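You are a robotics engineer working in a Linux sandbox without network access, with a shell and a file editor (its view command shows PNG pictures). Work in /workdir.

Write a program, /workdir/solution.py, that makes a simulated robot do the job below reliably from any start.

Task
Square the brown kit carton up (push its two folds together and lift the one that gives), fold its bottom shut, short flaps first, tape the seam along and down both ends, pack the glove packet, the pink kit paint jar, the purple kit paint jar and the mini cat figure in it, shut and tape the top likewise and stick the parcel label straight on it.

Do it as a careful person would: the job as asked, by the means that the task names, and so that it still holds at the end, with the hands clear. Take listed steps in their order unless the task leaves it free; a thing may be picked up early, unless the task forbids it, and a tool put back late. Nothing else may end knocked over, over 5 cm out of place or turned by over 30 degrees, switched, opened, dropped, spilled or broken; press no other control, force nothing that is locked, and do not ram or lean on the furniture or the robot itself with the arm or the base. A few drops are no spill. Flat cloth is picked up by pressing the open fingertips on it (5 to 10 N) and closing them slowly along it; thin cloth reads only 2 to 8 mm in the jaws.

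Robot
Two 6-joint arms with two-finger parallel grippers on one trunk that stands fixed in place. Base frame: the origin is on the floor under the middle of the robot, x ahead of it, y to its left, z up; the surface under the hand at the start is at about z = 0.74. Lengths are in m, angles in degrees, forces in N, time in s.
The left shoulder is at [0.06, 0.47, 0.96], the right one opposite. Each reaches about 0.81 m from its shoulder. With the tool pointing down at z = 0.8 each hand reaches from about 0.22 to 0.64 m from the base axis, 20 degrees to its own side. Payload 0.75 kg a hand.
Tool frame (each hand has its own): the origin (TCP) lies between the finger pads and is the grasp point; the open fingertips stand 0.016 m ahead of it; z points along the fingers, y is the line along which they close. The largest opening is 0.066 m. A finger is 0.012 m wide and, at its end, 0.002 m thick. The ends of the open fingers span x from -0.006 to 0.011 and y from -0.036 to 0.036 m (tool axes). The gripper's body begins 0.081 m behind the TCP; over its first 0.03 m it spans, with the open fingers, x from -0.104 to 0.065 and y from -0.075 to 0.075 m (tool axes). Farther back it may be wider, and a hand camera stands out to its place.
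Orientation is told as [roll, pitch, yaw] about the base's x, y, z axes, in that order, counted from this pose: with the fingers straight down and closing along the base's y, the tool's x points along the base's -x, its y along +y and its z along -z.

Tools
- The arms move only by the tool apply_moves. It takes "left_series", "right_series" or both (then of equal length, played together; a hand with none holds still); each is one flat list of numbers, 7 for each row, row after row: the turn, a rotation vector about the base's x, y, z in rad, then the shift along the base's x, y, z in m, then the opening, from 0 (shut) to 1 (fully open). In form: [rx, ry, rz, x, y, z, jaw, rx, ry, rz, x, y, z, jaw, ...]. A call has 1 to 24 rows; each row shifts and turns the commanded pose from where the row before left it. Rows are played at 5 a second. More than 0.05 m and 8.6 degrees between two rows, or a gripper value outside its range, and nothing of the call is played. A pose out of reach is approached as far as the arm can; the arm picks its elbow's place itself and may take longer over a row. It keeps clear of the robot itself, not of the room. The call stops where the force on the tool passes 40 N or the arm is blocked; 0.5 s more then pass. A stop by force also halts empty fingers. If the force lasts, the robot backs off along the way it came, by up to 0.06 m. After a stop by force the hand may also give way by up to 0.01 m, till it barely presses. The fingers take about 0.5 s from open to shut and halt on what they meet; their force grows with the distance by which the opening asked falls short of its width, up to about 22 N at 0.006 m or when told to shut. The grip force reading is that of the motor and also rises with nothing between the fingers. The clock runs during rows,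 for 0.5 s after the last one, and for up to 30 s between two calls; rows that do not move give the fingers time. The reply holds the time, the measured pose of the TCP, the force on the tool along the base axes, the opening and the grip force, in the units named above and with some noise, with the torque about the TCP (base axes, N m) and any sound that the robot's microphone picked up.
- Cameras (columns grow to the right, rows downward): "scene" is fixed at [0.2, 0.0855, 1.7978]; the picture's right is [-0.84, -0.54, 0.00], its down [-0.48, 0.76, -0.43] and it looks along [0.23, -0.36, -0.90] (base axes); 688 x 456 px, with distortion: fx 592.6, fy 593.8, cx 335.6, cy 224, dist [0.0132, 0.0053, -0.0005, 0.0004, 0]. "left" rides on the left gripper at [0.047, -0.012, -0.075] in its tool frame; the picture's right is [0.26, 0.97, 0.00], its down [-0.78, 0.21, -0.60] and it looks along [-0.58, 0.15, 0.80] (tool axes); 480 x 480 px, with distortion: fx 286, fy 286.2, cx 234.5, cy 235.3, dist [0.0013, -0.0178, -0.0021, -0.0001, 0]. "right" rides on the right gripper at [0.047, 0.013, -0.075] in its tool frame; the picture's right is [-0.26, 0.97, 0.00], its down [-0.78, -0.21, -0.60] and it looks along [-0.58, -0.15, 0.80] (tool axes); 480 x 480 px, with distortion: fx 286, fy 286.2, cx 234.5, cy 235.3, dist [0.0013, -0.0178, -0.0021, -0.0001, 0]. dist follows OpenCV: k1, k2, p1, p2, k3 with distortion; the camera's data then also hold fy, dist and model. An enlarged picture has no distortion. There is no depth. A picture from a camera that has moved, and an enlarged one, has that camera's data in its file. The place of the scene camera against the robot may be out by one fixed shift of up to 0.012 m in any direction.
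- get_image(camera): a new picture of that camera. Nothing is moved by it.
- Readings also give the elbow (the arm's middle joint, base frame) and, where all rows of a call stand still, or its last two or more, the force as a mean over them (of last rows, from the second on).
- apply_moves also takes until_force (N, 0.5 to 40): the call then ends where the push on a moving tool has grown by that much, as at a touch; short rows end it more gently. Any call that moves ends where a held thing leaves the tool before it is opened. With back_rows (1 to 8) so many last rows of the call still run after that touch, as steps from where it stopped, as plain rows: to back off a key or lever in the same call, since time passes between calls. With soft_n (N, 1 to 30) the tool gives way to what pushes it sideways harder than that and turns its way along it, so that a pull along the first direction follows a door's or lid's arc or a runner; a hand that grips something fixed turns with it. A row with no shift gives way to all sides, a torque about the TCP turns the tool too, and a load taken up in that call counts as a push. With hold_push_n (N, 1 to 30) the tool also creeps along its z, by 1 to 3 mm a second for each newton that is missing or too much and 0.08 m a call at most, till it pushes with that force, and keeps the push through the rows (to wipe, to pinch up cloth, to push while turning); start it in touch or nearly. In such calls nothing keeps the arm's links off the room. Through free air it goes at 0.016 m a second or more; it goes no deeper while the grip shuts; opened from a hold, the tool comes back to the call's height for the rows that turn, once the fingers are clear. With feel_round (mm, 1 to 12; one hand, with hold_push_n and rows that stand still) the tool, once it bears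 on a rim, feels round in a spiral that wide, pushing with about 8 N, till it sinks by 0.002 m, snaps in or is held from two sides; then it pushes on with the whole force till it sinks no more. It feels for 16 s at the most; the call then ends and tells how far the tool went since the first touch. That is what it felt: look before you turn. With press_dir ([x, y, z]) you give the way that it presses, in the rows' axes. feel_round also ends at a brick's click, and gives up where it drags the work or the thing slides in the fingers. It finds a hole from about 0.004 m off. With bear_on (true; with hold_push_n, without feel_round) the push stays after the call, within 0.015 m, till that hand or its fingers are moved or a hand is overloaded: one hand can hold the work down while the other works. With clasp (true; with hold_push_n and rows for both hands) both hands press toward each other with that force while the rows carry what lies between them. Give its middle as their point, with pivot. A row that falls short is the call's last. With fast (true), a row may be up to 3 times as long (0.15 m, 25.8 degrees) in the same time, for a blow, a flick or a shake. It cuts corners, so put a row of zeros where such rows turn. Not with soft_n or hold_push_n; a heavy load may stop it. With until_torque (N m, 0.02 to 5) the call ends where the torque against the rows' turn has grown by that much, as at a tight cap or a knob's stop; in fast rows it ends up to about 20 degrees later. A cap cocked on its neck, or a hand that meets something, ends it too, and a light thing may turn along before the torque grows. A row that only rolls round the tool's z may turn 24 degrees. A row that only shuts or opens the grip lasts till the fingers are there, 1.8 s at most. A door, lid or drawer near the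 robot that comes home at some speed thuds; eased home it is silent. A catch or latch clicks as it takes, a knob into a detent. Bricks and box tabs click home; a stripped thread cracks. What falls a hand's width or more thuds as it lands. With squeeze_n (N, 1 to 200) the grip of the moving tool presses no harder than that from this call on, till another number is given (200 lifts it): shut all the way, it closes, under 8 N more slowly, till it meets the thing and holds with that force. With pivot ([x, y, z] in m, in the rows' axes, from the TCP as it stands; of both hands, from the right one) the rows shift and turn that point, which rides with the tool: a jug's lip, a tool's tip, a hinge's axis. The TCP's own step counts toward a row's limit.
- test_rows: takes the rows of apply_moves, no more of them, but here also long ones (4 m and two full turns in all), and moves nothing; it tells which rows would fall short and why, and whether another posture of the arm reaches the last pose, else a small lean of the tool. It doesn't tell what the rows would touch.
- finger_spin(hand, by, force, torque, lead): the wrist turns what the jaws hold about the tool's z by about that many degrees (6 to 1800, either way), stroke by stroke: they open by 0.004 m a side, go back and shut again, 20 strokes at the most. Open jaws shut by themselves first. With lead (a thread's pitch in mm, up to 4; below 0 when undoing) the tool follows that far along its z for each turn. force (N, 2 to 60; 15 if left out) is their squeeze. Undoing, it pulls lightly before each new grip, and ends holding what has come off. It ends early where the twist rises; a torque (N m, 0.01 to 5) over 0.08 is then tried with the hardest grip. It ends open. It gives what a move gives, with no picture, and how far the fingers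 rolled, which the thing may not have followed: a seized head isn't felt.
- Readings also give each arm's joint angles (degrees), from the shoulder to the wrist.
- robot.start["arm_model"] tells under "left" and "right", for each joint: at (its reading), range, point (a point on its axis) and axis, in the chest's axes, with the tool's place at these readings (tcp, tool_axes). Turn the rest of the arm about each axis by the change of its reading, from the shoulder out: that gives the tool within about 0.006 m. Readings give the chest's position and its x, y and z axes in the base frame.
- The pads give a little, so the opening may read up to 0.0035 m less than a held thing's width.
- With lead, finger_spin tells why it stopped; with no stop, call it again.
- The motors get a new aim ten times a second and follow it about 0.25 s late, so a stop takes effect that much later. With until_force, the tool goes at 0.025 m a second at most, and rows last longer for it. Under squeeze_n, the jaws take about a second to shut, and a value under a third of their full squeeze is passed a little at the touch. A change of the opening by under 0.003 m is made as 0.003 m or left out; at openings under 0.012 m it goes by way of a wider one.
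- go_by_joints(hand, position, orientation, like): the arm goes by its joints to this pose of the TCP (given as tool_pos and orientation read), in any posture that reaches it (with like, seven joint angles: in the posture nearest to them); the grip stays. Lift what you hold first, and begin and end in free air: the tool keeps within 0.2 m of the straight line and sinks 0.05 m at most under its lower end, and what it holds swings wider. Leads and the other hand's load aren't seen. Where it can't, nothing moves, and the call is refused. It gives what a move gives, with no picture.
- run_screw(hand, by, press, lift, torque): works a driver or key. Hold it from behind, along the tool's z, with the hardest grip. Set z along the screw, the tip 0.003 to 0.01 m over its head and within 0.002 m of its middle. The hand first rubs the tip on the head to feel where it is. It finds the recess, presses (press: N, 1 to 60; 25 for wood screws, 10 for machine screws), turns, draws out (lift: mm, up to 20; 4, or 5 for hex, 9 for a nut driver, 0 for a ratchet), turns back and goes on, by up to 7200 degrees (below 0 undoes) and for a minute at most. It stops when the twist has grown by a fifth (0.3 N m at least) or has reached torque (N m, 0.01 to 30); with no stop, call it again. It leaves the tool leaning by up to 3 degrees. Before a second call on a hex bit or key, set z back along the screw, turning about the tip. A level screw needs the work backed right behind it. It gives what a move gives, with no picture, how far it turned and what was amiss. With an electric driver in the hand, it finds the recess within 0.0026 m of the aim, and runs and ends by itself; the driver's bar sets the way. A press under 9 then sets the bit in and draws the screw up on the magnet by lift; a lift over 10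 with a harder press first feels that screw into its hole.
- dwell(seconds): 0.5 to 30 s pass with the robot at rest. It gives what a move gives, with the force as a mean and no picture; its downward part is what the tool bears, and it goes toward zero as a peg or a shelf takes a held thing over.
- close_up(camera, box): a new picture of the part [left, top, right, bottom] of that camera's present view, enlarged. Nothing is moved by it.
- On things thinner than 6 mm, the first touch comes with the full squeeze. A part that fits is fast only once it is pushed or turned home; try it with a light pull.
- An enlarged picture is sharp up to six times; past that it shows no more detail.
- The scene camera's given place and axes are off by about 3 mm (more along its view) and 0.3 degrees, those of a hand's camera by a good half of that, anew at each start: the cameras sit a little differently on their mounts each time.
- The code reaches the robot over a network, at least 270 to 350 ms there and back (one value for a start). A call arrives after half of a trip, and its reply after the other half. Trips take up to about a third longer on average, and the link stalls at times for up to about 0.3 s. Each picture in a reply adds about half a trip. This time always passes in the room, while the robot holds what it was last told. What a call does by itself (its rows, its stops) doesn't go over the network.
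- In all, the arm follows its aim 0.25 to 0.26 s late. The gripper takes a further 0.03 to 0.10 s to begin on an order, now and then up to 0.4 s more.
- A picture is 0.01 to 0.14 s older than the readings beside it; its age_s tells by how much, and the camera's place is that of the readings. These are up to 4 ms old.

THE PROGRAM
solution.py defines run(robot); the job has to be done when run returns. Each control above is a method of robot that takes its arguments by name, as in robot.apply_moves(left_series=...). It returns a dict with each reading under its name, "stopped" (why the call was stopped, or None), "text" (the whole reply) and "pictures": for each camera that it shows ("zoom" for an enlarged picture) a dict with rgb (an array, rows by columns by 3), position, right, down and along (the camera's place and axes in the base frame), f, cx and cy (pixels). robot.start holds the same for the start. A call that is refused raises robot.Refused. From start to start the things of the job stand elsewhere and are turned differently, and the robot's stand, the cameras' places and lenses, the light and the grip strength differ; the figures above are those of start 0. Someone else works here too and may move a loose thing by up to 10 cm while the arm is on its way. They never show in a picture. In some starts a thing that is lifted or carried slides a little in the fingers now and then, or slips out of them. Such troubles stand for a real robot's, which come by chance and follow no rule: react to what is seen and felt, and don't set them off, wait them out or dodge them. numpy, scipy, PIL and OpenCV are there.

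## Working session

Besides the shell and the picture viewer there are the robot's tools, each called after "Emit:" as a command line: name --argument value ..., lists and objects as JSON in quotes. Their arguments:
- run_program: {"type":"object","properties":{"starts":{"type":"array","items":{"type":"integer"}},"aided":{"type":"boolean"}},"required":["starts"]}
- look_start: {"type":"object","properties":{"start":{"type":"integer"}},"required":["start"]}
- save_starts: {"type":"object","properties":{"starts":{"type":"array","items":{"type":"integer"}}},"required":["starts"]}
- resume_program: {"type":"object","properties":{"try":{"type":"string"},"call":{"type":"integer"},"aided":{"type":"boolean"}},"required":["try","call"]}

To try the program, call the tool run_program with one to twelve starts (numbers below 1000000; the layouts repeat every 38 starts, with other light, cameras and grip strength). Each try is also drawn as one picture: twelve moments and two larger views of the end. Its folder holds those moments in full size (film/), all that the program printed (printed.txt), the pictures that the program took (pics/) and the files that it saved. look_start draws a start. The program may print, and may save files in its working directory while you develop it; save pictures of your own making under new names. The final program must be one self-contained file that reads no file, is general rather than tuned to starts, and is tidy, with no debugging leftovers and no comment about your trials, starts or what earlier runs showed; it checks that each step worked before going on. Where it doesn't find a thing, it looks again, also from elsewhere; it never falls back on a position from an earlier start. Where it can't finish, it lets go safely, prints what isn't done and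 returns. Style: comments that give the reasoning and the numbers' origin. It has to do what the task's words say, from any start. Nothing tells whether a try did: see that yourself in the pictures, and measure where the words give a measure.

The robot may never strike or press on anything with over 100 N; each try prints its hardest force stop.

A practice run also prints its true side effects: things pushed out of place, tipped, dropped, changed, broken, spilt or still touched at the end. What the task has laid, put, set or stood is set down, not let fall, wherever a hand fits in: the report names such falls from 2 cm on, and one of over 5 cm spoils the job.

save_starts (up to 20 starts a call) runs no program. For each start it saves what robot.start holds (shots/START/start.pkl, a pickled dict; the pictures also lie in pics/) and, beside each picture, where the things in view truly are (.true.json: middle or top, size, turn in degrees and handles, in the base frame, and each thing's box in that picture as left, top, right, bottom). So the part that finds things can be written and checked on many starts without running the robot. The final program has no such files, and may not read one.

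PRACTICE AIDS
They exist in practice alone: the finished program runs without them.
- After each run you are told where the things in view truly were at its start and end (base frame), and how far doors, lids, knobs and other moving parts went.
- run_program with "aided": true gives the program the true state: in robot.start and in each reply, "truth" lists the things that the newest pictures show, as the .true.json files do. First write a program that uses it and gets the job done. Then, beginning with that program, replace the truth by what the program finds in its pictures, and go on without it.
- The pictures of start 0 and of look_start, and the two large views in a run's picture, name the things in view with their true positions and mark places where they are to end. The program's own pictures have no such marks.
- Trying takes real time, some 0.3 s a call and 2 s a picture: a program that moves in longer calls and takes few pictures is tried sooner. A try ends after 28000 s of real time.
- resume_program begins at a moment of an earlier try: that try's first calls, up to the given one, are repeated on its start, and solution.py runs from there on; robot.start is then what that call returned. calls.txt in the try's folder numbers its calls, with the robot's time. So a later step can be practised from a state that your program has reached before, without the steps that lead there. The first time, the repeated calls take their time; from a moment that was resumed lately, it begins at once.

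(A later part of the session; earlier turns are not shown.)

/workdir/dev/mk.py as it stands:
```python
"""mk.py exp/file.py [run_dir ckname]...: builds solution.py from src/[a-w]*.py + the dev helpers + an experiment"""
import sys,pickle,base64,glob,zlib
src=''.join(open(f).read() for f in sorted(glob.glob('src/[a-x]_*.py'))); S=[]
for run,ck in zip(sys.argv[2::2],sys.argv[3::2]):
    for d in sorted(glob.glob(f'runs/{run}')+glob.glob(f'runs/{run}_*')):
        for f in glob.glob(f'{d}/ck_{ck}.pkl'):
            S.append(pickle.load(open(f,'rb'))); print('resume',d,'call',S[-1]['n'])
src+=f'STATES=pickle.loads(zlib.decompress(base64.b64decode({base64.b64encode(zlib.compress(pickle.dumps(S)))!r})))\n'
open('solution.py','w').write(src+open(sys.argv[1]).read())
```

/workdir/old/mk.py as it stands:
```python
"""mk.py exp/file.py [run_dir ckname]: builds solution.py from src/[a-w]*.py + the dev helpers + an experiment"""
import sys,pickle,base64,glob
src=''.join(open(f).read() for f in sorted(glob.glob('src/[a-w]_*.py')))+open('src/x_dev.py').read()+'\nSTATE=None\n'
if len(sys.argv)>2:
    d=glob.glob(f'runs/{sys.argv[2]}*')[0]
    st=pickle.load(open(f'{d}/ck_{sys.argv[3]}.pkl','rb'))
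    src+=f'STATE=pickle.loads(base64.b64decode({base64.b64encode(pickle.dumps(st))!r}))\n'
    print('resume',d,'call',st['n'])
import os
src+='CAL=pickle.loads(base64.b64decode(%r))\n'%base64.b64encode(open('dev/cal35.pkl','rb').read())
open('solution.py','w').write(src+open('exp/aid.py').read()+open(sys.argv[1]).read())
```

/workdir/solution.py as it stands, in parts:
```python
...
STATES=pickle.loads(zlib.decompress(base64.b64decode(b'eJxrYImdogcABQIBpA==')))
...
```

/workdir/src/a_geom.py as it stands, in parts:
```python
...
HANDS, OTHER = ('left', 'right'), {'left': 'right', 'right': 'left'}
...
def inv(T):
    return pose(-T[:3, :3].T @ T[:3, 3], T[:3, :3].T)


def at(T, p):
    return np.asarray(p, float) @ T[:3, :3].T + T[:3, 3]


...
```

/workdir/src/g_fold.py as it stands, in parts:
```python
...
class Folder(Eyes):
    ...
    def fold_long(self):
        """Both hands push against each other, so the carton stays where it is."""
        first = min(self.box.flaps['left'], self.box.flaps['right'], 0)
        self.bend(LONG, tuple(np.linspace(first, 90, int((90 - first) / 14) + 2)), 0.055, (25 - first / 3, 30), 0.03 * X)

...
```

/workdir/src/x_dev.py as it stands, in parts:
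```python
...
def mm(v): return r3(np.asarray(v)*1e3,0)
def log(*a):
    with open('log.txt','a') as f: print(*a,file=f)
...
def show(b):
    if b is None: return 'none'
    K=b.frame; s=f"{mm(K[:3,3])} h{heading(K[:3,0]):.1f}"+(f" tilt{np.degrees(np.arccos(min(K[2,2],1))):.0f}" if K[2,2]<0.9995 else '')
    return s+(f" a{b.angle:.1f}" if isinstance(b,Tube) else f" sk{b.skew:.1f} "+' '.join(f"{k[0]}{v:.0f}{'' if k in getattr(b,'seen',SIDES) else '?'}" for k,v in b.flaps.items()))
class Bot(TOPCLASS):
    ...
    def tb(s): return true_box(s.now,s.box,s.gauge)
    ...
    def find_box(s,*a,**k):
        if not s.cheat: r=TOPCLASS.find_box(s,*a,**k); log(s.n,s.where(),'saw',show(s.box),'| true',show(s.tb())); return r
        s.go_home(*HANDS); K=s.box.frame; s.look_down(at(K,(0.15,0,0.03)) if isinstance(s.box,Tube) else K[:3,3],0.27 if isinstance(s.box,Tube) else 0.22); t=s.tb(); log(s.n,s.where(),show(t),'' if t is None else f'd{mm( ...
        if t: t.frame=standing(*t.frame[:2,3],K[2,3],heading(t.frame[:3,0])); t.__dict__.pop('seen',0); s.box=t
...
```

Emit:
run_program --starts '[0,1,2,4,5,6,8,12,35]' --aided true

```text
start 0: the program ran to its end; ended at 540 s after 316 calls; force stops 0; side effects: none; picture: runs/103_start0/film.png
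truly, at the start (base frame, m): brown kit carton middle [0.394, -0.225, 0.742], turned -93.0 degrees; glove packet middle [0.366, 0.15, 0.753], turned -45.0 degrees; brown kit carton inside top [0.349, -0.222, 0.818], turned -93.0 degrees; kit paint jar middle [0.597, -0.104, 0.765], turned -164.0 degrees; kit paint jar middle [0.449, 0.024, 0.765], turned -121.0 degrees; mini cat figure middle [0.365, -0.004, 0.778], turned 121.0 degrees; parcel label middle [0.599, 0.048, 0.815], turned -102.0 degrees; brown kit carton left bottom flap middle [0.311, -0.185, 0.748], turned to 0.0 degrees (shut 90.0, open 0.0); brown kit carton left wall middle [0.396, -0.19, 0.748], turned to 2.0 degrees (shut 90.0, open 0.0); label feeder middle [0.624, 0.043, 0.777], turned -102.0 degrees; brown kit carton front bottom flap middle [0.305, -0.22, 0.742], turned to 0.0 degrees (shut 90.0, open 0.0); brown kit carton left top flap middle [0.481, -0.194, 0.748], turned to 0.0 degrees (shut 90.0, open 0.0); brown kit carton back bottom flap middle [0.297, -0.369, 0.751], turned to 0.0 degrees (shut 90.0, open 0.0); brown kit carton back wall middle [0.386, -0.374, 0.751], turned to 178.0 degrees (shut 90.0, open 0.0); brown kit carton front top flap middle [0.483, -0.23, 0.742], turned to 0.0 degrees (shut 90.0, open 0.0); brown kit carton back top flap middle [0.474, -0.379, 0.751], turned to 0.0 degrees (shut 90.0, open 0.0)
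truly, at the end (base frame, m): brown kit carton middle [0.435, -0.18, 0.742], turned -113.0 degrees; brown kit carton inside top [0.394, -0.162, 0.819], turned -113.0 degrees; kit paint jar middle [0.499, 0.249, 0.765], turned -104.0 degrees; parcel label middle [0.599, 0.048, 0.815], turned -102.0 degrees; brown kit carton right bottom flap middle [0.284, -0.316, 0.744], turned to -0.0 degrees (shut 90.0, open 0.0); brown kit carton right wall middle [0.362, -0.349, 0.744], turned to 2.0 degrees (shut 90.0, open 0.0); brown kit carton back bottom flap middle [0.294, -0.282, 0.751], turned to 0.0 degrees (shut 90.0, open 0.0); brown kit carton back wall middle [0.376, -0.317, 0.751], turned to 178.0 degrees (shut 90.0, open 0.0); brown kit carton back top flap middle [0.457, -0.352, 0.751], turned to 0.0 degrees (shut 90.0, open 0.0); red tape gun middle [0.413, -0.595, 0.769], turned 12.0 degrees; brown kit carton front bottom flap middle [0.354, -0.144, 0.742], turned to -0.0 degrees (shut 90.0, open 0.0); brown kit carton front top flap middle [0.517, -0.215, 0.742], turned to 0.0 degrees (shut 90.0, open 0.0); brown kit carton left bottom flap middle [0.371, -0.114, 0.748], turned to 0.4 degrees (shut 90.0, open 0.0); brown kit carton left wall middle [0.449, -0.147, 0.748], turned to 2.0 degrees (shut 90.0, open 0.0)
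truly, parts that move: brown kit carton left bottom flap turns from 90 (shut) to 0 (open) degrees: 0 at the start, 0 to 0.4 on the way, 0.4 at the end; brown kit carton left wall turns from 90 (shut) to 0 (open) degrees: 2 at the start, 2 to 2 on the way, 2 at the end; brown kit carton front bottom flap turns from 90 (shut) to 0 (open) degrees: 0 at the start, 0 to 0 on the way, -0 at the end; brown kit carton left top flap turns from 90 (shut) to 0 (open) degrees: 0 at the start, 0 to 0 on the way, 0 at the end; brown kit carton back bottom flap turns from 90 (shut) to 0 (open) degrees: 0 at the start, 0 to 0 on the way, 0 at the end; brown kit carton back wall turns from 90 (shut) to 0 (open) degrees: 178 at the start, 178 to 178 on the way, 178 at the end; brown kit carton front top flap turns from 90 (shut) to 0 (open) degrees: 0 at the start, 0 to 0 on the way, 0 at the end; brown kit carton back top flap turns from 90 (shut) to 0 (open) degrees: 0 at the start, 0 to 0 on the way, 0 at the end

start 1: the program ran to its end; ended at 943 s after 527 calls; force stops 1, the hardest at 40 N; side effects: kit carton back bottom is still touched; pk gun is still touched; picture: runs/103_start1/film.png
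truly, at the start (base frame, m): brown kit carton middle [0.492, -0.237, 0.742], turned -112.0 degrees; glove packet middle [0.354, 0.099, 0.753], turned 71.0 degrees; brown kit carton inside top [0.45, -0.22, 0.818], turned -112.0 degrees; kit paint jar middle [0.335, -0.077, 0.765], turned -112.0 degrees; kit paint jar middle [0.38, 0.191, 0.765], turned -3.0 degrees; mini cat figure middle [0.491, 0.069, 0.778], turned 104.0 degrees; parcel label middle [0.483, 0.2, 0.815], turned -108.0 degrees; brown kit carton back bottom flap middle [0.354, -0.343, 0.751], turned to 0.0 degrees (shut 90.0, open 0.0); brown kit carton front bottom flap middle [0.409, -0.204, 0.742], turned to 0.0 degrees (shut 90.0, open 0.0); brown kit carton left bottom flap middle [0.426, -0.173, 0.748], turned to 0.0 degrees (shut 90.0, open 0.0); label feeder middle [0.507, 0.192, 0.777], turned -108.0 degrees; brown kit carton back wall middle [0.437, -0.376, 0.751], turned to 178.0 degrees (shut 90.0, open 0.0); brown kit carton left wall middle [0.505, -0.204, 0.748], turned to 2.0 degrees (shut 90.0, open 0.0); brown kit carton back top flap middle [0.52, -0.409, 0.751], turned to 0.0 degrees (shut 90.0, open 0.0); brown kit carton left top flap middle [0.584, -0.235, 0.748], turned to 0.0 degrees (shut 90.0, open 0.0); brown kit carton front top flap middle [0.575, -0.269, 0.742], turned to 0.0 degrees (shut 90.0, open 0.0)
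truly, at the end (base frame, m): brown kit carton middle [0.34, -0.189, 0.866], turned -50.0 degrees; glove packet middle [0.377, 0.352, 0.753], turned -180.0 degrees; brown kit carton inside top [0.399, -0.14, 0.911], turned -50.0 degrees; kit paint jar middle [0.596, 0.377, 0.765], turned -1.0 degrees; kit paint jar middle [0.38, 0.191, 0.765], turned -3.0 degrees; mini cat figure middle [0.487, 0.373, 0.778], turned -4.0 degrees; parcel label middle [0.483, 0.2, 0.815], turned -108.0 degrees; brown kit carton back bottom flap middle [0.433, -0.121, 0.917], turned to 90.2 degrees (shut 90.0, open 0.0); brown kit carton left bottom flap middle [0.353, -0.087, 0.913], turned to 90.5 degrees (shut 90.0, open 0.0); brown kit carton front bottom flap middle [0.369, -0.165, 0.917], turned to 90.3 degrees (shut 90.0, open 0.0); red tape gun middle [0.252, 0.042, 0.976], turned -49.0 degrees; brown kit carton back wall middle [0.462, -0.096, 0.866], turned to 92.5 degrees (shut 90.0, open 0.0); brown kit carton left wall middle [0.33, -0.057, 0.866], turned to 87.5 degrees (shut 90.0, open 0.0); brown kit carton back top flap middle [0.462, -0.097, 0.778], turned to 1.1 degrees (shut 90.0, open 0.0); brown kit carton left top flap middle [0.33, -0.057, 0.782], turned to 0.9 degrees (shut 90.0, open 0.0); label feeder middle [0.507, 0.192, 0.777], turned -108.0 degrees
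truly, parts that move: brown kit carton back bottom flap turns from 90 (shut) to 0 (open) degrees: 0 at the start, -7.4 to 90.2 on the way, 90.2 at the end; brown kit carton front bottom flap turns from 90 (shut) to 0 (open) degrees: 0 at the start, -9 to 90.3 on the way, 90.3 at the end; brown kit carton left bottom flap turns from 90 (shut) to 0 (open) degrees: 0 at the start, 0 to 150.7 on the way, 90.5 at the end; brown kit carton back wall turns from 90 (shut) to 0 (open) degrees: 178 at the start, 45 to 178 on the way, 92.5 at the end; brown kit carton left wall turns from 90 (shut) to 0 (open) degrees: 2 at the start, 2 to 135 on the way, 87.5 at the end; brown kit carton back top flap turns from 90 (shut) to 0 (open) degrees: 0 at the start, 0 to 5.3 on the way, 1.1 at the end; brown kit carton left top flap turns from 90 (shut) to 0 (open) degrees: 0 at the start, 0 to 0.9 on the way, 0.9 at the end; brown kit carton front top flap turns from 90 (shut) to 0 (open) degrees: 0 at the start, -3.9 to 2.2 on the way, 1.5 at the end

start 2: the program ran to its end; ended at 318 s after 163 calls; force stops 0; side effects: none; picture: runs/103_start2/film.png
truly, at the start (base frame, m): brown kit carton middle [0.441, -0.138, 0.742], turned -67.0 degrees; glove packet middle [0.371, 0.073, 0.753], turned -167.0 degrees; brown kit carton inside top [0.4, -0.155, 0.818], turned -67.0 degrees; kit paint jar middle [0.451, 0.357, 0.765], turned 67.0 degrees; kit paint jar middle [0.526, 0.165, 0.765], turned 108.0 degrees; mini cat figure middle [0.541, 0.087, 0.778], turned 166.0 degrees; parcel label middle [0.653, 0.187, 0.815], turned -104.0 degrees; brown kit carton left bottom flap middle [0.349, -0.139, 0.748], turned to 0.0 degrees (shut 90.0,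 open 0.0); brown kit carton front bottom flap middle [0.359, -0.173, 0.742], turned to 0.0 degrees (shut 90.0, open 0.0); brown kit carton left wall middle [0.427, -0.106, 0.748], turned to 2.0 degrees (shut 90.0, open 0.0); brown kit carton back bottom flap middle [0.418, -0.311, 0.751], turned to 0.0 degrees (shut 90.0, open 0.0); brown kit carton left top flap middle [0.505, -0.072, 0.748], turned to 0.0 degrees (shut 90.0, open 0.0); brown kit carton front top flap middle [0.523, -0.103, 0.742], turned to 0.0 degrees (shut 90.0, open 0.0); brown kit carton back wall middle [0.5, -0.276, 0.751], turned to 178.0 degrees (shut 90.0, open 0.0); brown kit carton back top flap middle [0.582, -0.241, 0.751], turned to 0.0 degrees (shut 90.0, open 0.0); label feeder middle [0.678, 0.18, 0.777], turned -104.0 degrees
truly, at the end (base frame, m): brown kit carton middle [0.465, 0.05, 0.742], turned -74.0 degrees; glove packet middle [0.559, 0.447, 0.753], turned 180.0 degrees; brown kit carton inside top [0.422, 0.038, 0.818], turned -74.0 degrees; kit paint jar middle [0.451, 0.357, 0.765], turned 67.0 degrees; kit paint jar middle [0.374, 0.448, 0.765], turned 148.0 degrees; mini cat figure middle [0.451, 0.448, 0.778], turned 2.0 degrees; parcel label middle [0.653, 0.187, 0.815], turned -104.0 degrees; brown kit carton left bottom flap middle [0.373, 0.063, 0.763], turned to 0.0 degrees (shut 90.0, open 0.0); brown kit carton left wall middle [0.455, 0.086, 0.763], turned to 13.8 degrees (shut 90.0, open 0.0); red tape gun middle [0.484, -0.551, 0.769], turned 9.0 degrees; brown kit carton front bottom flap middle [0.379, 0.026, 0.742], turned to 0.1 degrees (shut 90.0, open 0.0); brown kit carton left top flap middle [0.536, 0.11, 0.763], turned to 0.0 degrees (shut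 90.0, open 0.0); brown kit carton right bottom flap middle [0.433, -0.149, 0.76], turned to 1.1 degrees (shut 90.0, open 0.0); brown kit carton back bottom flap middle [0.419, -0.114, 0.782], turned to -0.2 degrees (shut 90.0, open 0.0); brown kit carton front top flap middle [0.55, 0.074, 0.742], turned to 0.7 degrees (shut 90.0, open 0.0)
truly, parts that move: brown kit carton left bottom flap turns from 90 (shut) to 0 (open) degrees: 0 at the start, 0 to 0.4 on the way, 0 at the end; brown kit carton front bottom flap turns from 90 (shut) to 0 (open) degrees: 0 at the start, -1.8 to 0.1 on the way, 0.1 at the end; brown kit carton left wall turns from 90 (shut) to 0 (open) degrees: 2 at the start, 2 to 46.6 on the way, 13.8 at the end; brown kit carton back bottom flap turns from 90 (shut) to 0 (open) degrees: 0 at the start, -1 to 0 on the way, -0.2 at the end; brown kit carton left top flap turns from 90 (shut) to 0 (open) degrees: 0 at the start, 0 to 0 on the way, 0 at the end; brown kit carton front top flap turns from 90 (shut) to 0 (open) degrees: 0 at the start, 0 to 0.7 on the way, 0.7 at the end; brown kit carton back wall turns from 90 (shut) to 0 (open) degrees: 178 at the start, 133.5 to 178 on the way, 166.2 at the end; brown kit carton back top flap turns from 90 (shut) to 0 (open) degrees: 0 at the start, 0 to 0 on the way, 0 at the end

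start 4: the program ran to its end; ended at 534 s after 296 calls; force stops 1, the hardest at 42 N; side effects: none; picture: runs/103_start4/film.png
truly, at the start (base frame, m): glove packet middle [0.406, 0.068, 0.753], turned -18.0 degrees; brown kit carton inside top [0.427, -0.156, 0.818], turned -118.0 degrees; kit paint jar middle [0.506, 0.037, 0.765], turned -179.0 degrees; kit paint jar middle [0.345, 0.178, 0.765], turned 126.0 degrees; mini cat figure middle [0.316, 0.018, 0.778], turned 3.0 degrees; parcel label middle [0.479, 0.243, 0.815], turned -89.0 degrees; label feeder middle [0.505, 0.243, 0.777], turned -89.0 degrees; brown kit carton left bottom flap middle [0.408, -0.106, 0.748], turned to 0.0 degrees (shut 90.0, open 0.0); brown kit carton front bottom flap middle [0.388, -0.136, 0.742], turned to 0.0 degrees (shut 90.0, open 0.0); brown kit carton back bottom flap middle [0.319, -0.268, 0.751], turned to 0.0 degrees (shut 90.0, open 0.0); brown kit carton left wall middle [0.483, -0.146, 0.748], turned to 2.0 degrees (shut 90.0, open 0.0); brown kit carton back wall middle [0.397, -0.31, 0.751], turned to 178.0 degrees (shut 90.0, open 0.0); brown kit carton left top flap middle [0.558, -0.185, 0.748], turned to 0.0 degrees (shut 90.0, open 0.0); brown kit carton front top flap middle [0.545, -0.218, 0.742], turned to 0.0 degrees (shut 90.0, open 0.0); brown kit carton back top flap middle [0.476, -0.351, 0.751], turned to 0.0 degrees (shut 90.0, open 0.0)
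truly, at the end (base frame, m): brown kit carton middle [0.324, -0.197, 0.866], turned -50.0 degrees; glove packet middle [0.338, 0.403, 0.753], turned 1.0 degrees; brown kit carton inside top [0.382, -0.147, 0.911], turned -50.0 degrees; kit paint jar middle [0.439, 0.429, 0.765], turned 61.0 degrees; kit paint jar middle [0.345, 0.178, 0.765], turned 126.0 degrees; mini cat figure middle [0.528, 0.43, 0.778], turned 62.0 degrees; parcel label middle [0.479, 0.243, 0.815], turned -89.0 degrees; brown kit carton front bottom flap middle [0.323, -0.197, 0.955], turned to -1.4 degrees (shut 90.0, open 0.0); brown kit carton right bottom flap middle [0.433, -0.205, 0.909], turned to 96.5 degrees (shut 90.0, open 0.0); brown kit carton right wall middle [0.457, -0.235, 0.866], turned to 87.5 degrees (shut 90.0, open 0.0); brown kit carton front top flap middle [0.325, -0.196, 0.778], turned to 1.3 degrees (shut 90.0, open 0.0); brown kit carton left bottom flap middle [0.336, -0.094, 0.917], turned to 83.7 degrees (shut 90.0, open 0.0); brown kit carton right top flap middle [0.457, -0.235, 0.782], turned to -0.0 degrees (shut 90.0, open 0.0); label feeder middle [0.505, 0.243, 0.777], turned -89.0 degrees; brown kit carton back bottom flap middle [0.445, -0.102, 0.955], turned to 0.0 degrees (shut 90.0, open 0.0); brown kit carton left wall middle [0.312, -0.064, 0.866], turned to 87.5 degrees (shut 90.0, open 0.0)
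truly, parts that move: brown kit carton left bottom flap turns from 90 (shut) to 0 (open) degrees: 0 at the start, -0.3 to 140 on the way, 83.7 at the end; brown kit carton front bottom flap turns from 90 (shut) to 0 (open) degrees: 0 at the start, -8.5 to 0.6 on the way, -1.4 at the end; brown kit carton back bottom flap turns from 90 (shut) to 0 (open) degrees: 0 at the start, -7.3 to 0.2 on the way, 0 at the end; brown kit carton left wall turns from 90 (shut) to 0 (open) degrees: 2 at the start, 2 to 135 on the way, 87.5 at the end; brown kit carton back wall turns from 90 (shut) to 0 (open) degrees: 178 at the start, 45 to 178 on the way, 92.5 at the end; brown kit carton left top flap turns from 90 (shut) to 0 (open) degrees: 0 at the start, 0 to 0.1 on the way, 0.1 at the end; brown kit carton front top flap turns from 90 (shut) to 0 (open) degrees: 0 at the start, -0.1 to 6.9 on the way, 1.3 at the end; brown kit carton back top flap turns from 90 (shut) to 0 (open) degrees: 0 at the start, 0 to 2.2 on the way, 1.4 at the end

start 5: the program ran to its end; ended at 581 s after 330 calls; force stops 0; side effects: kit carton back bottom is still touched; kit carton front bottom is still touched; pk gun is still touched; picture: runs/103_start5/film.png
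truly, at the start (base frame, m): brown kit carton middle [0.424, -0.156, 0.742], turned -90.0 degrees; glove packet middle [0.295, 0.053, 0.753], turned 60.0 degrees; brown kit carton inside top [0.379, -0.155, 0.818], turned -90.0 degrees; kit paint jar middle [0.433, 0.094, 0.765], turned -130.0 degrees; kit paint jar middle [0.581, -0.019, 0.765], turned 121.0 degrees; mini cat figure middle [0.489, 0.275, 0.778], turned 71.0 degrees; parcel label middle [0.6, 0.133, 0.815], turned -95.0 degrees; brown kit carton back bottom flap middle [0.335, -0.305, 0.751], turned to 0.0 degrees (shut 90.0, open 0.0); brown kit carton front bottom flap middle [0.335, -0.155, 0.742], turned to 0.0 degrees (shut 90.0, open 0.0); brown kit carton back wall middle [0.424, -0.305, 0.751], turned to 178.0 degrees (shut 90.0, open 0.0); brown kit carton left bottom flap middle [0.339, -0.12, 0.748], turned to 0.0 degrees (shut 90.0, open 0.0); brown kit carton left wall middle [0.424, -0.12, 0.748], turned to 2.0 degrees (shut 90.0, open 0.0); brown kit carton back top flap middle [0.512, -0.306, 0.751], turned to 0.0 degrees (shut 90.0, open 0.0); brown kit carton front top flap middle [0.513, -0.156, 0.742], turned to 0.0 degrees (shut 90.0, open 0.0); brown kit carton left top flap middle [0.509, -0.121, 0.748], turned to 0.0 degrees (shut 90.0, open 0.0)
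truly, at the end (base frame, m): brown kit carton middle [0.328, -0.196, 0.866], turned -51.0 degrees; glove packet middle [0.441, 0.405, 0.753], turned -180.0 degrees; brown kit carton inside top [0.388, -0.148, 0.911], turned -51.0 degrees; kit paint jar middle [0.338, 0.428, 0.765], turned -95.0 degrees; kit paint jar middle [0.562, 0.425, 0.765], turned -141.0 degrees; mini cat figure middle [0.489, 0.275, 0.778], turned 71.0 degrees; parcel label middle [0.6, 0.133, 0.815], turned -95.0 degrees; brown kit carton back bottom flap middle [0.422, -0.128, 0.917], turned to 90.5 degrees (shut 90.0, open 0.0); brown kit carton left bottom flap middle [0.343, -0.093, 0.911], turned to 93.7 degrees (shut 90.0, open 0.0); brown kit carton front bottom flap middle [0.358, -0.172, 0.917], turned to 90.4 degrees (shut 90.0, open 0.0); red tape gun middle [0.239, 0.041, 0.995], turned -55.0 degrees; brown kit carton back wall middle [0.452, -0.105, 0.866], turned to 92.5 degrees (shut 90.0, open 0.0); brown kit carton right bottom flap middle [0.438, -0.207, 0.909], turned to 97.0 degrees (shut 90.0, open 0.0); brown kit carton left wall middle [0.32, -0.063, 0.866], turned to 87.5 degrees (shut 90.0, open 0.0); brown kit carton right wall middle [0.46, -0.237, 0.866], turned to 87.5 degrees (shut 90.0, open 0.0); brown kit carton back top flap middle [0.452, -0.105, 0.778], turned to 1.0 degrees (shut 90.0, open 0.0)
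truly, parts that move: brown kit carton back bottom flap turns from 90 (shut) to 0 (open) degrees: 0 at the start, -3.2 to 90.5 on the way, 90.5 at the end; brown kit carton front bottom flap turns from 90 (shut) to 0 (open) degrees: 0 at the start, -7.2 to 90.4 on the way, 90.4 at the end; brown kit carton back wall turns from 90 (shut) to 0 (open) degrees: 178 at the start, 45 to 178 on the way, 92.5 at the end; brown kit carton left bottom flap turns from 90 (shut) to 0 (open) degrees: 0 at the start, 0 to 155.5 on the way, 93.7 at the end; brown kit carton left wall turns from 90 (shut) to 0 (open) degrees: 2 at the start, 2 to 135 on the way, 87.5 at the end; brown kit carton back top flap turns from 90 (shut) to 0 (open) degrees: 0 at the start, 0 to 3.3 on the way, 1 at the end; brown kit carton front top flap turns from 90 (shut) to 0 (open) degrees: 0 at the start, -1.1 to 8.4 on the way, 0.5 at the end; brown kit carton left top flap turns from 90 (shut) to 0 (open) degrees: 0 at the start, 0 to 0 on the way, 0 at the end

start 6: the program ran to its end; ended at 484 s after 264 calls; force stops 0; side effects: pk gun is still touched; kit carton back bottom is still touched; kit carton front bottom is still touched; picture: runs/103_start6/film.png
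truly, at the start (base frame, m): brown kit carton middle [0.396, -0.014, 0.742], turned -108.0 degrees; glove packet middle [0.352, 0.351, 0.753], turned 67.0 degrees; brown kit carton inside top [0.354, -0.001, 0.818], turned -108.0 degrees; kit paint jar middle [0.338, 0.231, 0.765], turned 96.0 degrees; kit paint jar middle [0.474, 0.252, 0.765], turned -142.0 degrees; mini cat figure middle [0.442, 0.174, 0.778], turned -100.0 degrees; parcel label middle [0.602, 0.171, 0.815], turned -111.0 degrees; brown kit carton left wall middle [0.407, 0.019, 0.748], turned to 2.0 degrees (shut 90.0, open 0.0); brown kit carton front bottom flap middle [0.311, 0.013, 0.742], turned to 0.0 degrees (shut 90.0, open 0.0); brown kit carton back wall middle [0.351, -0.157, 0.751], turned to 178.0 degrees (shut 90.0, open 0.0); brown kit carton left bottom flap middle [0.326, 0.045, 0.748], turned to 0.0 degrees (shut 90.0, open 0.0); brown kit carton back bottom flap middle [0.266, -0.13, 0.751], turned to 0.0 degrees (shut 90.0, open 0.0); brown kit carton front top flap middle [0.481, -0.041, 0.742], turned to 0.0 degrees (shut 90.0, open 0.0); brown kit carton left top flap middle [0.488, -0.006, 0.748], turned to 0.0 degrees (shut 90.0, open 0.0); brown kit carton back top flap middle [0.435, -0.184, 0.751], turned to 0.0 degrees (shut 90.0, open 0.0); label feeder middle [0.627, 0.162, 0.777], turned -111.0 degrees
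truly, at the end (base frame, m): brown kit carton middle [0.368, -0.148, 0.866], turned -51.0 degrees; glove packet middle [0.352, 0.351, 0.753], turned 67.0 degrees; brown kit carton inside top [0.428, -0.1, 0.911], turned -51.0 degrees; kit paint jar middle [0.338, 0.231, 0.765], turned 96.0 degrees; kit paint jar middle [0.474, 0.252, 0.765], turned -142.0 degrees; mini cat figure middle [0.442, 0.174, 0.778], turned -100.0 degrees; parcel label middle [0.602, 0.171, 0.815], turned -111.0 degrees; brown kit carton left bottom flap middle [0.381, -0.041, 0.91], turned to 94.8 degrees (shut 90.0, open 0.0); red tape gun middle [0.611, -0.331, 1.009], turned 131.0 degrees; brown kit carton left wall middle [0.357, -0.011, 0.866], turned to 91.0 degrees (shut 90.0, open 0.0); brown kit carton back bottom flap middle [0.476, -0.057, 0.953], turned to 18.3 degrees (shut 90.0, open 0.0); brown kit carton front bottom flap middle [0.368, -0.148, 0.955], turned to 1.0 degrees (shut 90.0, open 0.0); brown kit carton back wall middle [0.486, -0.05, 0.866], turned to 89.0 degrees (shut 90.0, open 0.0); brown kit carton right bottom flap middle [0.472, -0.157, 0.908], turned to 97.3 degrees (shut 90.0, open 0.0); brown kit carton left top flap middle [0.357, -0.011, 0.782], turned to 0.0 degrees (shut 90.0, open 0.0); brown kit carton front top flap middle [0.368, -0.148, 0.778], turned to 0.4 degrees (shut 90.0, open 0.0)
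truly, parts that move: brown kit carton left wall turns from 90 (shut) to 0 (open) degrees: 2 at the start, 2 to 135 on the way, 91 at the end; brown kit carton front bottom flap turns from 90 (shut) to 0 (open) degrees: 0 at the start, -6.6 to 14.7 on the way, 1 at the end; brown kit carton back wall turns from 90 (shut) to 0 (open) degrees: 178 at the start, 45 to 178 on the way, 89 at the end; brown kit carton left bottom flap turns from 90 (shut) to 0 (open) degrees: 0 at the start, 0 to 157.2 on the way, 94.8 at the end; brown kit carton back bottom flap turns from 90 (shut) to 0 (open) degrees: 0 at the start, -7.6 to 36.7 on the way, 18.3 at the end; brown kit carton front top flap turns from 90 (shut) to 0 (open) degrees: 0 at the start, 0 to 9.2 on the way, 0.4 at the end; brown kit carton left top flap turns from 90 (shut) to 0 (open) degrees: 0 at the start, 0 to 0 on the way, 0 at the end; brown kit carton back top flap turns from 90 (shut) to 0 (open) degrees: 0 at the start, 0 to 8.3 on the way, 1.4 at the end

start 8: the program ran to its end; ended at 1382 s after 744 calls; force stops 0; side effects: pk label is still touched; picture: runs/103_start8/film.png
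truly, at the start (base frame, m): glove packet middle [0.405, -0.028, 0.753], turned -121.0 degrees; brown kit carton inside top [0.39, -0.263, 0.818], turned -78.0 degrees; kit paint jar middle [0.345, 0.146, 0.765], turned -37.0 degrees; kit paint jar middle [0.453, 0.15, 0.765], turned 31.0 degrees; mini cat figure middle [0.544, -0.041, 0.778], turned -8.0 degrees; parcel label middle [0.585, 0.077, 0.815], turned -78.0 degrees; brown kit carton left wall middle [0.426, -0.219, 0.748], turned to 2.0 degrees (shut 90.0, open 0.0); brown kit carton back wall middle [0.465, -0.4, 0.751], turned to 178.0 degrees (shut 90.0, open 0.0); brown kit carton front top flap middle [0.52, -0.234, 0.742], turned to 0.0 degrees (shut 90.0, open 0.0); brown kit carton left top flap middle [0.509, -0.201, 0.748], turned to 0.0 degrees (shut 90.0, open 0.0); brown kit carton front bottom flap middle [0.346, -0.272, 0.742], turned to 0.0 degrees (shut 90.0, open 0.0); brown kit carton left bottom flap middle [0.343, -0.237, 0.748], turned to 0.0 degrees (shut 90.0, open 0.0); brown kit carton back top flap middle [0.552, -0.381, 0.751], turned to 0.0 degrees (shut 90.0, open 0.0); brown kit carton back bottom flap middle [0.378, -0.419, 0.751], turned to 0.0 degrees (shut 90.0, open 0.0); leaflet middle [0.78, -0.342, 0.873], turned -87.0 degrees; red tape gun middle [0.463, -0.647, 0.769], turned 7.0 degrees
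truly, at the end (base frame, m): brown kit carton middle [0.326, -0.212, 0.792], turned 133.0 degrees; mini cat figure middle [0.378, -0.155, 0.782], turned 138.0 degrees; parcel label middle [0.271, -0.412, 0.989], turned -3.0 degrees; brown kit carton front top flap middle [0.354, -0.186, 0.843], turned to 90.3 degrees (shut 90.0, open 0.0); brown kit carton left top flap middle [0.43, -0.212, 0.839], turned to 90.6 degrees (shut 90.0, open 0.0); brown kit carton left wall middle [0.457, -0.239, 0.792], turned to 87.6 degrees (shut 90.0, open 0.0); brown kit carton back top flap middle [0.407, -0.129, 0.843], turned to 90.4 degrees (shut 90.0, open 0.0); brown kit carton right top flap middle [0.331, -0.102, 0.837], turned to 93.0 degrees (shut 90.0, open 0.0); red tape gun middle [0.469, -0.652, 0.769], turned 4.0 degrees; brown kit carton right wall middle [0.305, -0.075, 0.792], turned to 87.6 degrees (shut 90.0, open 0.0); brown kit carton back wall middle [0.435, -0.103, 0.792], turned to 92.4 degrees (shut 90.0, open 0.0)
truly, parts that move: brown kit carton left wall turns from 90 (shut) to 0 (open) degrees: 2 at the start, 2 to 135 on the way, 87.6 at the end; brown kit carton back wall turns from 90 (shut) to 0 (open) degrees: 178 at the start, 45 to 178 on the way, 92.4 at the end; brown kit carton front top flap turns from 90 (shut) to 0 (open) degrees: 0 at the start, -100.5 to 90.4 on the way, 90.3 at the end; brown kit carton left top flap turns from 90 (shut) to 0 (open) degrees: 0 at the start, -5.9 to 149.2 on the way, 90.6 at the end; brown kit carton front bottom flap turns from 90 (shut) to 0 (open) degrees: 0 at the start, -7.9 to 90.6 on the way, 90 at the end; brown kit carton left bottom flap turns from 90 (shut) to 0 (open) degrees: 0 at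 the start, 0 to 158.3 on the way, 89.7 at the end; brown kit carton back top flap turns from 90 (shut) to 0 (open) degrees: 0 at the start, -101.5 to 90.4 on the way, 90.4 at the end; brown kit carton back bottom flap turns from 90 (shut) to 0 (open) degrees: 0 at the start, -3.9 to 90.5 on the way, 90 at the end

start 12: the program ran to its end; ended at 602 s after 331 calls; force stops 0; side effects: pk gun is still touched; kit carton front bottom is still touched; picture: runs/103_start12/film.png
truly, at the start (base frame, m): glove packet middle [0.447, 0.049, 0.753], turned 79.0 degrees; brown kit carton inside top [0.407, -0.143, 0.818], turned -103.0 degrees; kit paint jar middle [0.326, 0.16, 0.765], turned -100.0 degrees; kit paint jar middle [0.396, 0.249, 0.765], turned 69.0 degrees; mini cat figure middle [0.53, 0.012, 0.778], turned -90.0 degrees; parcel label middle [0.614, 0.107, 0.815], turned -86.0 degrees; brown kit carton left bottom flap middle [0.375, -0.1, 0.748], turned to 0.0 degrees (shut 90.0, open 0.0); brown kit carton front bottom flap middle [0.364, -0.133, 0.742], turned to 0.0 degrees (shut 90.0, open 0.0); brown kit carton back bottom flap middle [0.331, -0.279, 0.751], turned to 0.0 degrees (shut 90.0, open 0.0); brown kit carton left wall middle [0.458, -0.119, 0.748], turned to 2.0 degrees (shut 90.0, open 0.0); brown kit carton back wall middle [0.417, -0.299, 0.751], turned to 178.0 degrees (shut 90.0, open 0.0); brown kit carton left top flap middle [0.541, -0.137, 0.748], turned to 0.0 degrees (shut 90.0, open 0.0); brown kit carton front top flap middle [0.537, -0.172, 0.742], turned to 0.0 degrees (shut 90.0, open 0.0); label feeder middle [0.64, 0.109, 0.777], turned -86.0 degrees
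truly, at the end (base frame, m): brown kit carton middle [0.375, -0.148, 0.866], turned -56.0 degrees; glove packet middle [0.479, 0.356, 0.753], turned -180.0 degrees; brown kit carton inside top [0.438, -0.105, 0.911], turned -56.0 degrees; kit paint jar middle [0.368, 0.377, 0.765], turned -61.0 degrees; kit paint jar middle [0.396, 0.249, 0.765], turned 69.0 degrees; mini cat figure middle [0.585, 0.382, 0.778], turned -140.0 degrees; parcel label middle [0.614, 0.107, 0.815], turned -86.0 degrees; brown kit carton left bottom flap middle [0.397, -0.041, 0.909], turned to 95.7 degrees (shut 90.0, open 0.0); red tape gun middle [0.605, -0.349, 1.009], turned 126.0 degrees; brown kit carton left wall middle [0.375, -0.01, 0.866], turned to 91.5 degrees (shut 90.0, open 0.0); brown kit carton back bottom flap middle [0.488, -0.066, 0.953], turned to 21.0 degrees (shut 90.0, open 0.0); brown kit carton front bottom flap middle [0.379, -0.144, 0.955], turned to 8.9 degrees (shut 90.0, open 0.0); brown kit carton back wall middle [0.5, -0.058, 0.866], turned to 88.5 degrees (shut 90.0, open 0.0); brown kit carton right bottom flap middle [0.477, -0.165, 0.91], turned to 95.2 degrees (shut 90.0, open 0.0); brown kit carton left top flap middle [0.375, -0.01, 0.782], turned to -0.1 degrees (shut 90.0, open 0.0); brown kit carton front top flap middle [0.375, -0.147, 0.778], turned to 0.6 degrees (shut 90.0, open 0.0)
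truly, parts that move: brown kit carton left bottom flap turns from 90 (shut) to 0 (open) degrees: 0 at the start, 0 to 158.8 on the way, 95.7 at the end; brown kit carton front bottom flap turns from 90 (shut) to 0 (open) degrees: 0 at the start, -6.4 to 22.5 on the way, 8.9 at the end; brown kit carton back bottom flap turns from 90 (shut) to 0 (open) degrees: 0 at the start, -3.1 to 48.3 on the way, 21 at the end; brown kit carton left wall turns from 90 (shut) to 0 (open) degrees: 2 at the start, 2 to 135 on the way, 91.5 at the end; brown kit carton back wall turns from 90 (shut) to 0 (open) degrees: 178 at the start, 45 to 178 on the way, 88.5 at the end; brown kit carton left top flap turns from 90 (shut) to 0 (open) degrees: 0 at the start, -0.2 to 0.1 on the way, -0.1 at the end; brown kit carton front top flap turns from 90 (shut) to 0 (open) degrees: 0 at the start, -2.6 to 1.3 on the way, 0.6 at the end; brown kit carton back top flap turns from 90 (shut) to 0 (open) degrees: 0 at the start, 0 to 3.8 on the way, 3.8 at the end

start 35: the program ran to its end; ended at 540 s after 297 calls; force stops 0; side effects: kit carton back bottom is still touched; kit carton front bottom is still touched; pk gun is still touched; picture: runs/103_start35/film.png
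truly, at the start (base frame, m): brown kit carton middle [0.474, -0.105, 0.742], turned -90.0 degrees; glove packet middle [0.44, 0.348, 0.753], turned 91.0 degrees; brown kit carton inside top [0.429, -0.105, 0.818], turned -90.0 degrees; kit paint jar middle [0.566, 0.042, 0.765], turned 7.0 degrees; kit paint jar middle [0.497, 0.235, 0.765], turned 35.0 degrees; mini cat figure middle [0.352, 0.304, 0.778], turned -99.0 degrees; parcel label middle [0.594, 0.195, 0.815], turned -90.0 degrees; brown kit carton left bottom flap middle [0.389, -0.07, 0.748], turned to 0.0 degrees (shut 90.0, open 0.0); brown kit carton front bottom flap middle [0.385, -0.105, 0.742], turned to 0.0 degrees (shut 90.0, open 0.0); label feeder middle [0.62, 0.195, 0.777], turned -90.0 degrees; brown kit carton back bottom flap middle [0.385, -0.255, 0.751], turned to 0.0 degrees (shut 90.0, open 0.0); brown kit carton left wall middle [0.474, -0.07, 0.748], turned to 2.0 degrees (shut 90.0, open 0.0); brown kit carton back wall middle [0.474, -0.255, 0.751], turned to 178.0 degrees (shut 90.0, open 0.0); brown kit carton left top flap middle [0.559, -0.07, 0.748], turned to 0.0 degrees (shut 90.0, open 0.0)
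truly, at the end (base frame, m): brown kit carton middle [0.32, -0.208, 0.866], turned -49.0 degrees; glove packet middle [0.44, 0.348, 0.753], turned 91.0 degrees; brown kit carton inside top [0.379, -0.158, 0.911], turned -49.0 degrees; kit paint jar middle [0.366, 0.447, 0.765], turned -114.0 degrees; kit paint jar middle [0.497, 0.235, 0.765], turned 35.0 degrees; mini cat figure middle [0.352, 0.304, 0.778], turned -99.0 degrees; parcel label middle [0.594, 0.195, 0.815], turned -90.0 degrees; brown kit carton back bottom flap middle [0.412, -0.138, 0.917], turned to 90.5 degrees (shut 90.0, open 0.0); brown kit carton left bottom flap middle [0.332, -0.106, 0.911], turned to 93.7 degrees (shut 90.0, open 0.0); brown kit carton front bottom flap middle [0.349, -0.183, 0.917], turned to 90.4 degrees (shut 90.0, open 0.0); red tape gun middle [0.217, 0.032, 0.989], turned -52.0 degrees; brown kit carton back wall middle [0.441, -0.113, 0.866], turned to 92.6 degrees (shut 90.0, open 0.0); brown kit carton right bottom flap middle [0.43, -0.216, 0.909], turned to 96.1 degrees (shut 90.0, open 0.0); brown kit carton left wall middle [0.308, -0.075, 0.866], turned to 87.4 degrees (shut 90.0, open 0.0); brown kit carton right wall middle [0.454, -0.246, 0.866], turned to 87.4 degrees (shut 90.0, open 0.0); brown kit carton back top flap middle [0.441, -0.113, 0.778], turned to 0.4 degrees (shut 90.0, open 0.0)
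truly, parts that move: brown kit carton left bottom flap turns from 90 (shut) to 0 (open) degrees: 0 at the start, 0 to 155.5 on the way, 93.7 at the end; brown kit carton front bottom flap turns from 90 (shut) to 0 (open) degrees: 0 at the start, -7.5 to 90.5 on the way, 90.4 at the end; brown kit carton back bottom flap turns from 90 (shut) to 0 (open) degrees: 0 at the start, -3.8 to 90.5 on the way, 90.5 at the end; brown kit carton left wall turns from 90 (shut) to 0 (open) degrees: 2 at the start, 2 to 135 on the way, 87.4 at the end; brown kit carton back wall turns from 90 (shut) to 0 (open) degrees: 178 at the start, 45 to 178 on the way, 92.6 at the end; brown kit carton left top flap turns from 90 (shut) to 0 (open) degrees: 0 at the start, -0.1 to 0.4 on the way, -0.1 at the end; brown kit carton back top flap turns from 90 (shut) to 0 (open) degrees: 0 at the start, 0 to 4.3 on the way, 0.4 at the end; brown kit carton front top flap turns from 90 (shut) to 0 (open) degrees: 0 at the start, -2 to 1.2 on the way, 0.4 at the end
```

```bash
cd /workdir; for d in $(ls -d runs/103* | sort -V); do echo "== $d"; grep -v 'best .*bend' $d/log.txt | grep -E 'TROUBLE|ERROR|!!|PINCH|tape |AGAIN|carry|in box|sight' | cut -c1-230; done
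```

```text
== runs/103_start0
TROUBLE square_up Trouble('the carton does not open') square_up 
== runs/103_start1
104 AGAIN cat figure [485, 69, 778] [-6, 0, 1]
219 !!  ["left  out of reach: row 2 (row 2: the arm would meet the robot's body; short by 0.004 m and 0.0 degrees)"] square_up>pin_ledge>feel_table>lower
238 !!  ["left  out of reach: row 1 (row 1: the arm would meet the robot's body; short by 0.006 m and 0.0 degrees)"] square_up>pin_ledge>feel_table>lower
254 !!  row 1 (right ) at 40 N  square_up>lift_fold>feel_table>lower
443 check tape ok [1, 1, 1]
463 sight 0.09 droop -0.0 true 4.6
526 tape  F -38 -24 -3 S -99 -82 -66 -41 -25 -8 18 35 53 71 88 106 S N -5 -40 | lat,rot [-15, -4] [-8, 3]
TROUBLE seal_bottom Trouble('the right hand cannot reach [0.24 0.06 1.2 ]') seal_bottom>seal>tape>tape>roll>roll>move>move 
== runs/103_start2
TROUBLE square_up Trouble('the right hand has no room') square_up>bring_flat>slide>best>best 
== runs/103_start4
89 !!  ["left  out of reach: row 1 (row 1: the arm would meet the robot's body; short by 0.007 m and 1.0 degrees)"] square_up>pin_ledge>feel_table>settle
90 !!  ["left  out of reach: row 2 (row 2: the arm would meet the robot's body; short by 0.005 m and 0.0 degrees)"] square_up>pin_ledge>feel_table>lower
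108 !!  row 1 (right ) at 42 N  square_up>lift_fold>feel_table>lower
TROUBLE seal_bottom Trouble('the left hand has no room') seal_bottom>seal>fold_long>bend>best>best 
== runs/103_start5
251 check tape ok [0, 0, 1]
270 sight 0.79 droop 1.3 true 2.5
329 tape  F -31 -24 -3 17 S -82 -58 -50 -25 -8 9 35 53 71 88 106 S N -5 -12 -33 | lat,rot [-4, -5] [6, 2]
TROUBLE seal_bottom Trouble('the right hand cannot reach [0.23 0.06 1.2 ]') seal_bottom>seal>tape>tape>roll>roll>move>move 
== runs/103_start6
201 check tape ok [-2, 0, 1]
219 sight 0.78 droop 2.2 true 2.8
263 tape  F
TROUBLE seal_bottom Trouble('the tape does not stick to the end of the carton') seal_bottom>seal>tape>tape>tape_up 
== runs/103_start8
97 AGAIN cat figure [542, -43, 778] [-3, 2, -7]
97 carry left cat  False [352, 234, 778] lean 44
315 check tape ok [-3, -2, 0]
333 sight 0.71 droop 3.0 true 3.7
396 tape  F -31 -17 4 24 S -82 -66 -41 -25 -8 18 35 53 71 88 115 S N -5 -12 -40 N snap125 | lat,rot [-3, -1] [10, 3]
543 in box [('glove', [-52, -8, -85], -90, 0), ('kit p', [2, 47, -76], 54, 0), ('kit p', [0, -44, -76], -81, 0), ('mini ', [2, -1, -63], 5, 0)]
634 check tape ok [-4, -1, 0]
652 sight 0.70 droop 1.0 true 2.4
710 tape  F -52 -45 snap-31 -31 -17 -3 17 S -82 -66 -50 -33 -8 0 27 44 62 80 97 S N snap125 | lat,rot [-2, -6] [35, 4]
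== runs/103_start12
268 check tape ok [1, 0, 1]
286 sight 0.75 droop 2.2 true 3.3
330 tape  F
TROUBLE seal_bottom Trouble('the tape does not stick to the end of the carton') seal_bottom>seal>tape>tape>tape_up 
== runs/103_start35
220 check tape ok [2, 2, 1]
237 sight 0.69 droop 2.8 true 2.8
296 tape  F -38 -24 -3 S -99 -82 -66 -33 -25 -8 18 27 44 71 88 106 S N -5 -19 -40 | lat,rot [-3, -3] [5, 3]
TROUBLE seal_bottom Trouble('the right hand cannot reach [0.21 0.06 1.2 ]') seal_bottom>seal>tape>tape>roll>roll>move>move 
```

```bash
cd /workdir
for s in 0 2; do echo == $s; cut -c1-150 runs/103_start$s/log.txt | head -34; done; for s in 4 6 12; do echo == $s;  grep -E 'shut_bottom|seal' runs/103_start$s/log.txt | cut -c1-130; done
```

```text
== 0
flat [399, -110, 740] h-92.6 a2.0 gauge [-1, 5, 0] 0.5 edges 0.224 0.372 labe[-1, -2, 0] tape[-1, 1, 0] pink[0, -1] purp[0, -1] glov[16, 14, 3] cat [0
160 square_up [457, -73, 739] h-104.6 a2.0 d[-25, 6],10
174 square_up [480, -68, 739] h-113.1 a2.0 d[-2, 11],2
188 square_up [480, -76, 740] h-113.9 a2.0 d[-2, 3],1
203 square_up [479, -73, 739] h-113.4 a2.0 d[-3, 6],2
217 square_up [480, -72, 739] h-113.4 a2.0 d[-2, 7],2
230 square_up [480, -72, 739] h-112.6 a2.0 d[-2, 7],2
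245 square_up [479, -68, 739] h-112.4 a2.0 d[-3, 11],3
259 square_up [479, -71, 739] h-112.9 a2.0 d[-3, 8],2
273 square_up [478, -69, 739] h-113.4 a2.0 d[-4, 10],2
287 square_up [481, -73, 739] h-113.7 a2.0 d[-1, 6],1
301 square_up [479, -70, 739] h-112.6 a2.0 d[-3, 9],2
315 square_up [478, -73, 739] h-112.9 a2.0 d[-4, 6],2
TROUBLE square_up Trouble('the carton does not open') square_up 
== 2
flat [393, -36, 740] h-66.8 a2.0 gauge [-4, 1, 0] -0.0 edges 0.272 0.516 labe[-1, -1, 0] tape[1, 1, 2] pink[0, -1] purp[0, -1] glov[-1, -1, 0] cat [-1
95 square_up [576, 68, 739] h-111.2 a2.0 d[153, -6],-44
110 square_up [416, 74, 740] h-66.8 a2.0 d[-6, -1],-0
127 pin 40 40 1 h2.5 miss 0.2 e1 [3, -3, 7]
162 square_up [431, 158, 740] h-74.4 a13.8 d[9, 82],-8
TROUBLE square_up Trouble('the right hand has no room') square_up>bring_flat>slide>best>best 
== 4
234 best shut_bottom>fold_short>bend left [0.0, -19.0, 0.0, -0.3] 5
256 shut_bottom [317, -67, 917] h97.0 sk2.6 n84 f1 l-1 r0 d[-18, 3],5
286 shut_bottom [328, -56, 917] h103.4 sk2.6 n84 f102 l0 r-1 d[11, 11],6
295 shut_bottom [382, -151, 917] h130.6 sk2.5 n84 f96 l0 r-1 d[7, 9],-0
TROUBLE seal_bottom Trouble('the left hand has no room') seal_bottom>seal>fold_long>bend>best>best 
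== 6
123 best shut_bottom>fold_short>bend left [0.0, -19.0, 0.0, -0.3] 5
142 shut_bottom [321, -70, 917] h94.1 sk2.7 n104 f1 l-2 r0 d[-14, 0],2
170 shut_bottom [331, -60, 917] h100.0 sk2.6 n95 f98 l1 r-1 d[10, 10],6
179 shut_bottom [381, -152, 917] h129.1 sk2.6 n95 f98 l1 r-1 d[6, 8],-2
198 seal [429, -99, 917] h128.6 sk2.6 n95 f97 l19 r1 d[48, 53],-0
TROUBLE seal_bottom Trouble('the tape does not stick to the end of the carton') seal_bottom>seal>tape>tape>tape_up 
== 12
193 best shut_bottom>fold_short>bend left [0.0, -19.0, 0.0, -0.3] 5
212 shut_bottom [321, -72, 915] h93.5 sk2.7 n106 f1 l-2 r0 d[-14, -1],2
238 shut_bottom [324, -66, 915] h97.6 sk2.6 n96 f97 l-1 r-1 d[3, 6],4
247 shut_bottom [388, -151, 917] h127.6 sk0.6 n96 f95 l-1 r-1 d[13, 9],-3
264 seal [433, -108, 917] h124.7 sk2.6 n96 f95 l22 r8 d[45, 43],-3
TROUBLE seal_bottom Trouble('the tape does not stick to the end of the carton') seal_bottom>seal>tape>tape>tape_up 
```

```bash
cd /workdir; cat > exp/f9.py <<'E'
class B2(Bot):
    def say(s,tag='',hands=HANDS):
        t=s.tb(); log(s.n,tag,*[f"{h[0].upper()}{mm(a.lag)}{mm(at(inv(t.frame),at(a.tcp,(0.003,0,0.016))))}" for h,a in s.arms.items()],show(t))
def run(robot):
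    b=B2(robot,STATES); b.verbose=1
    b.fold_long(); b.find_box()
E
python3 dev/mk.py exp/f9.py 103_start6 shut_bottom
```

```text
resume runs/103_start6 call 179
```

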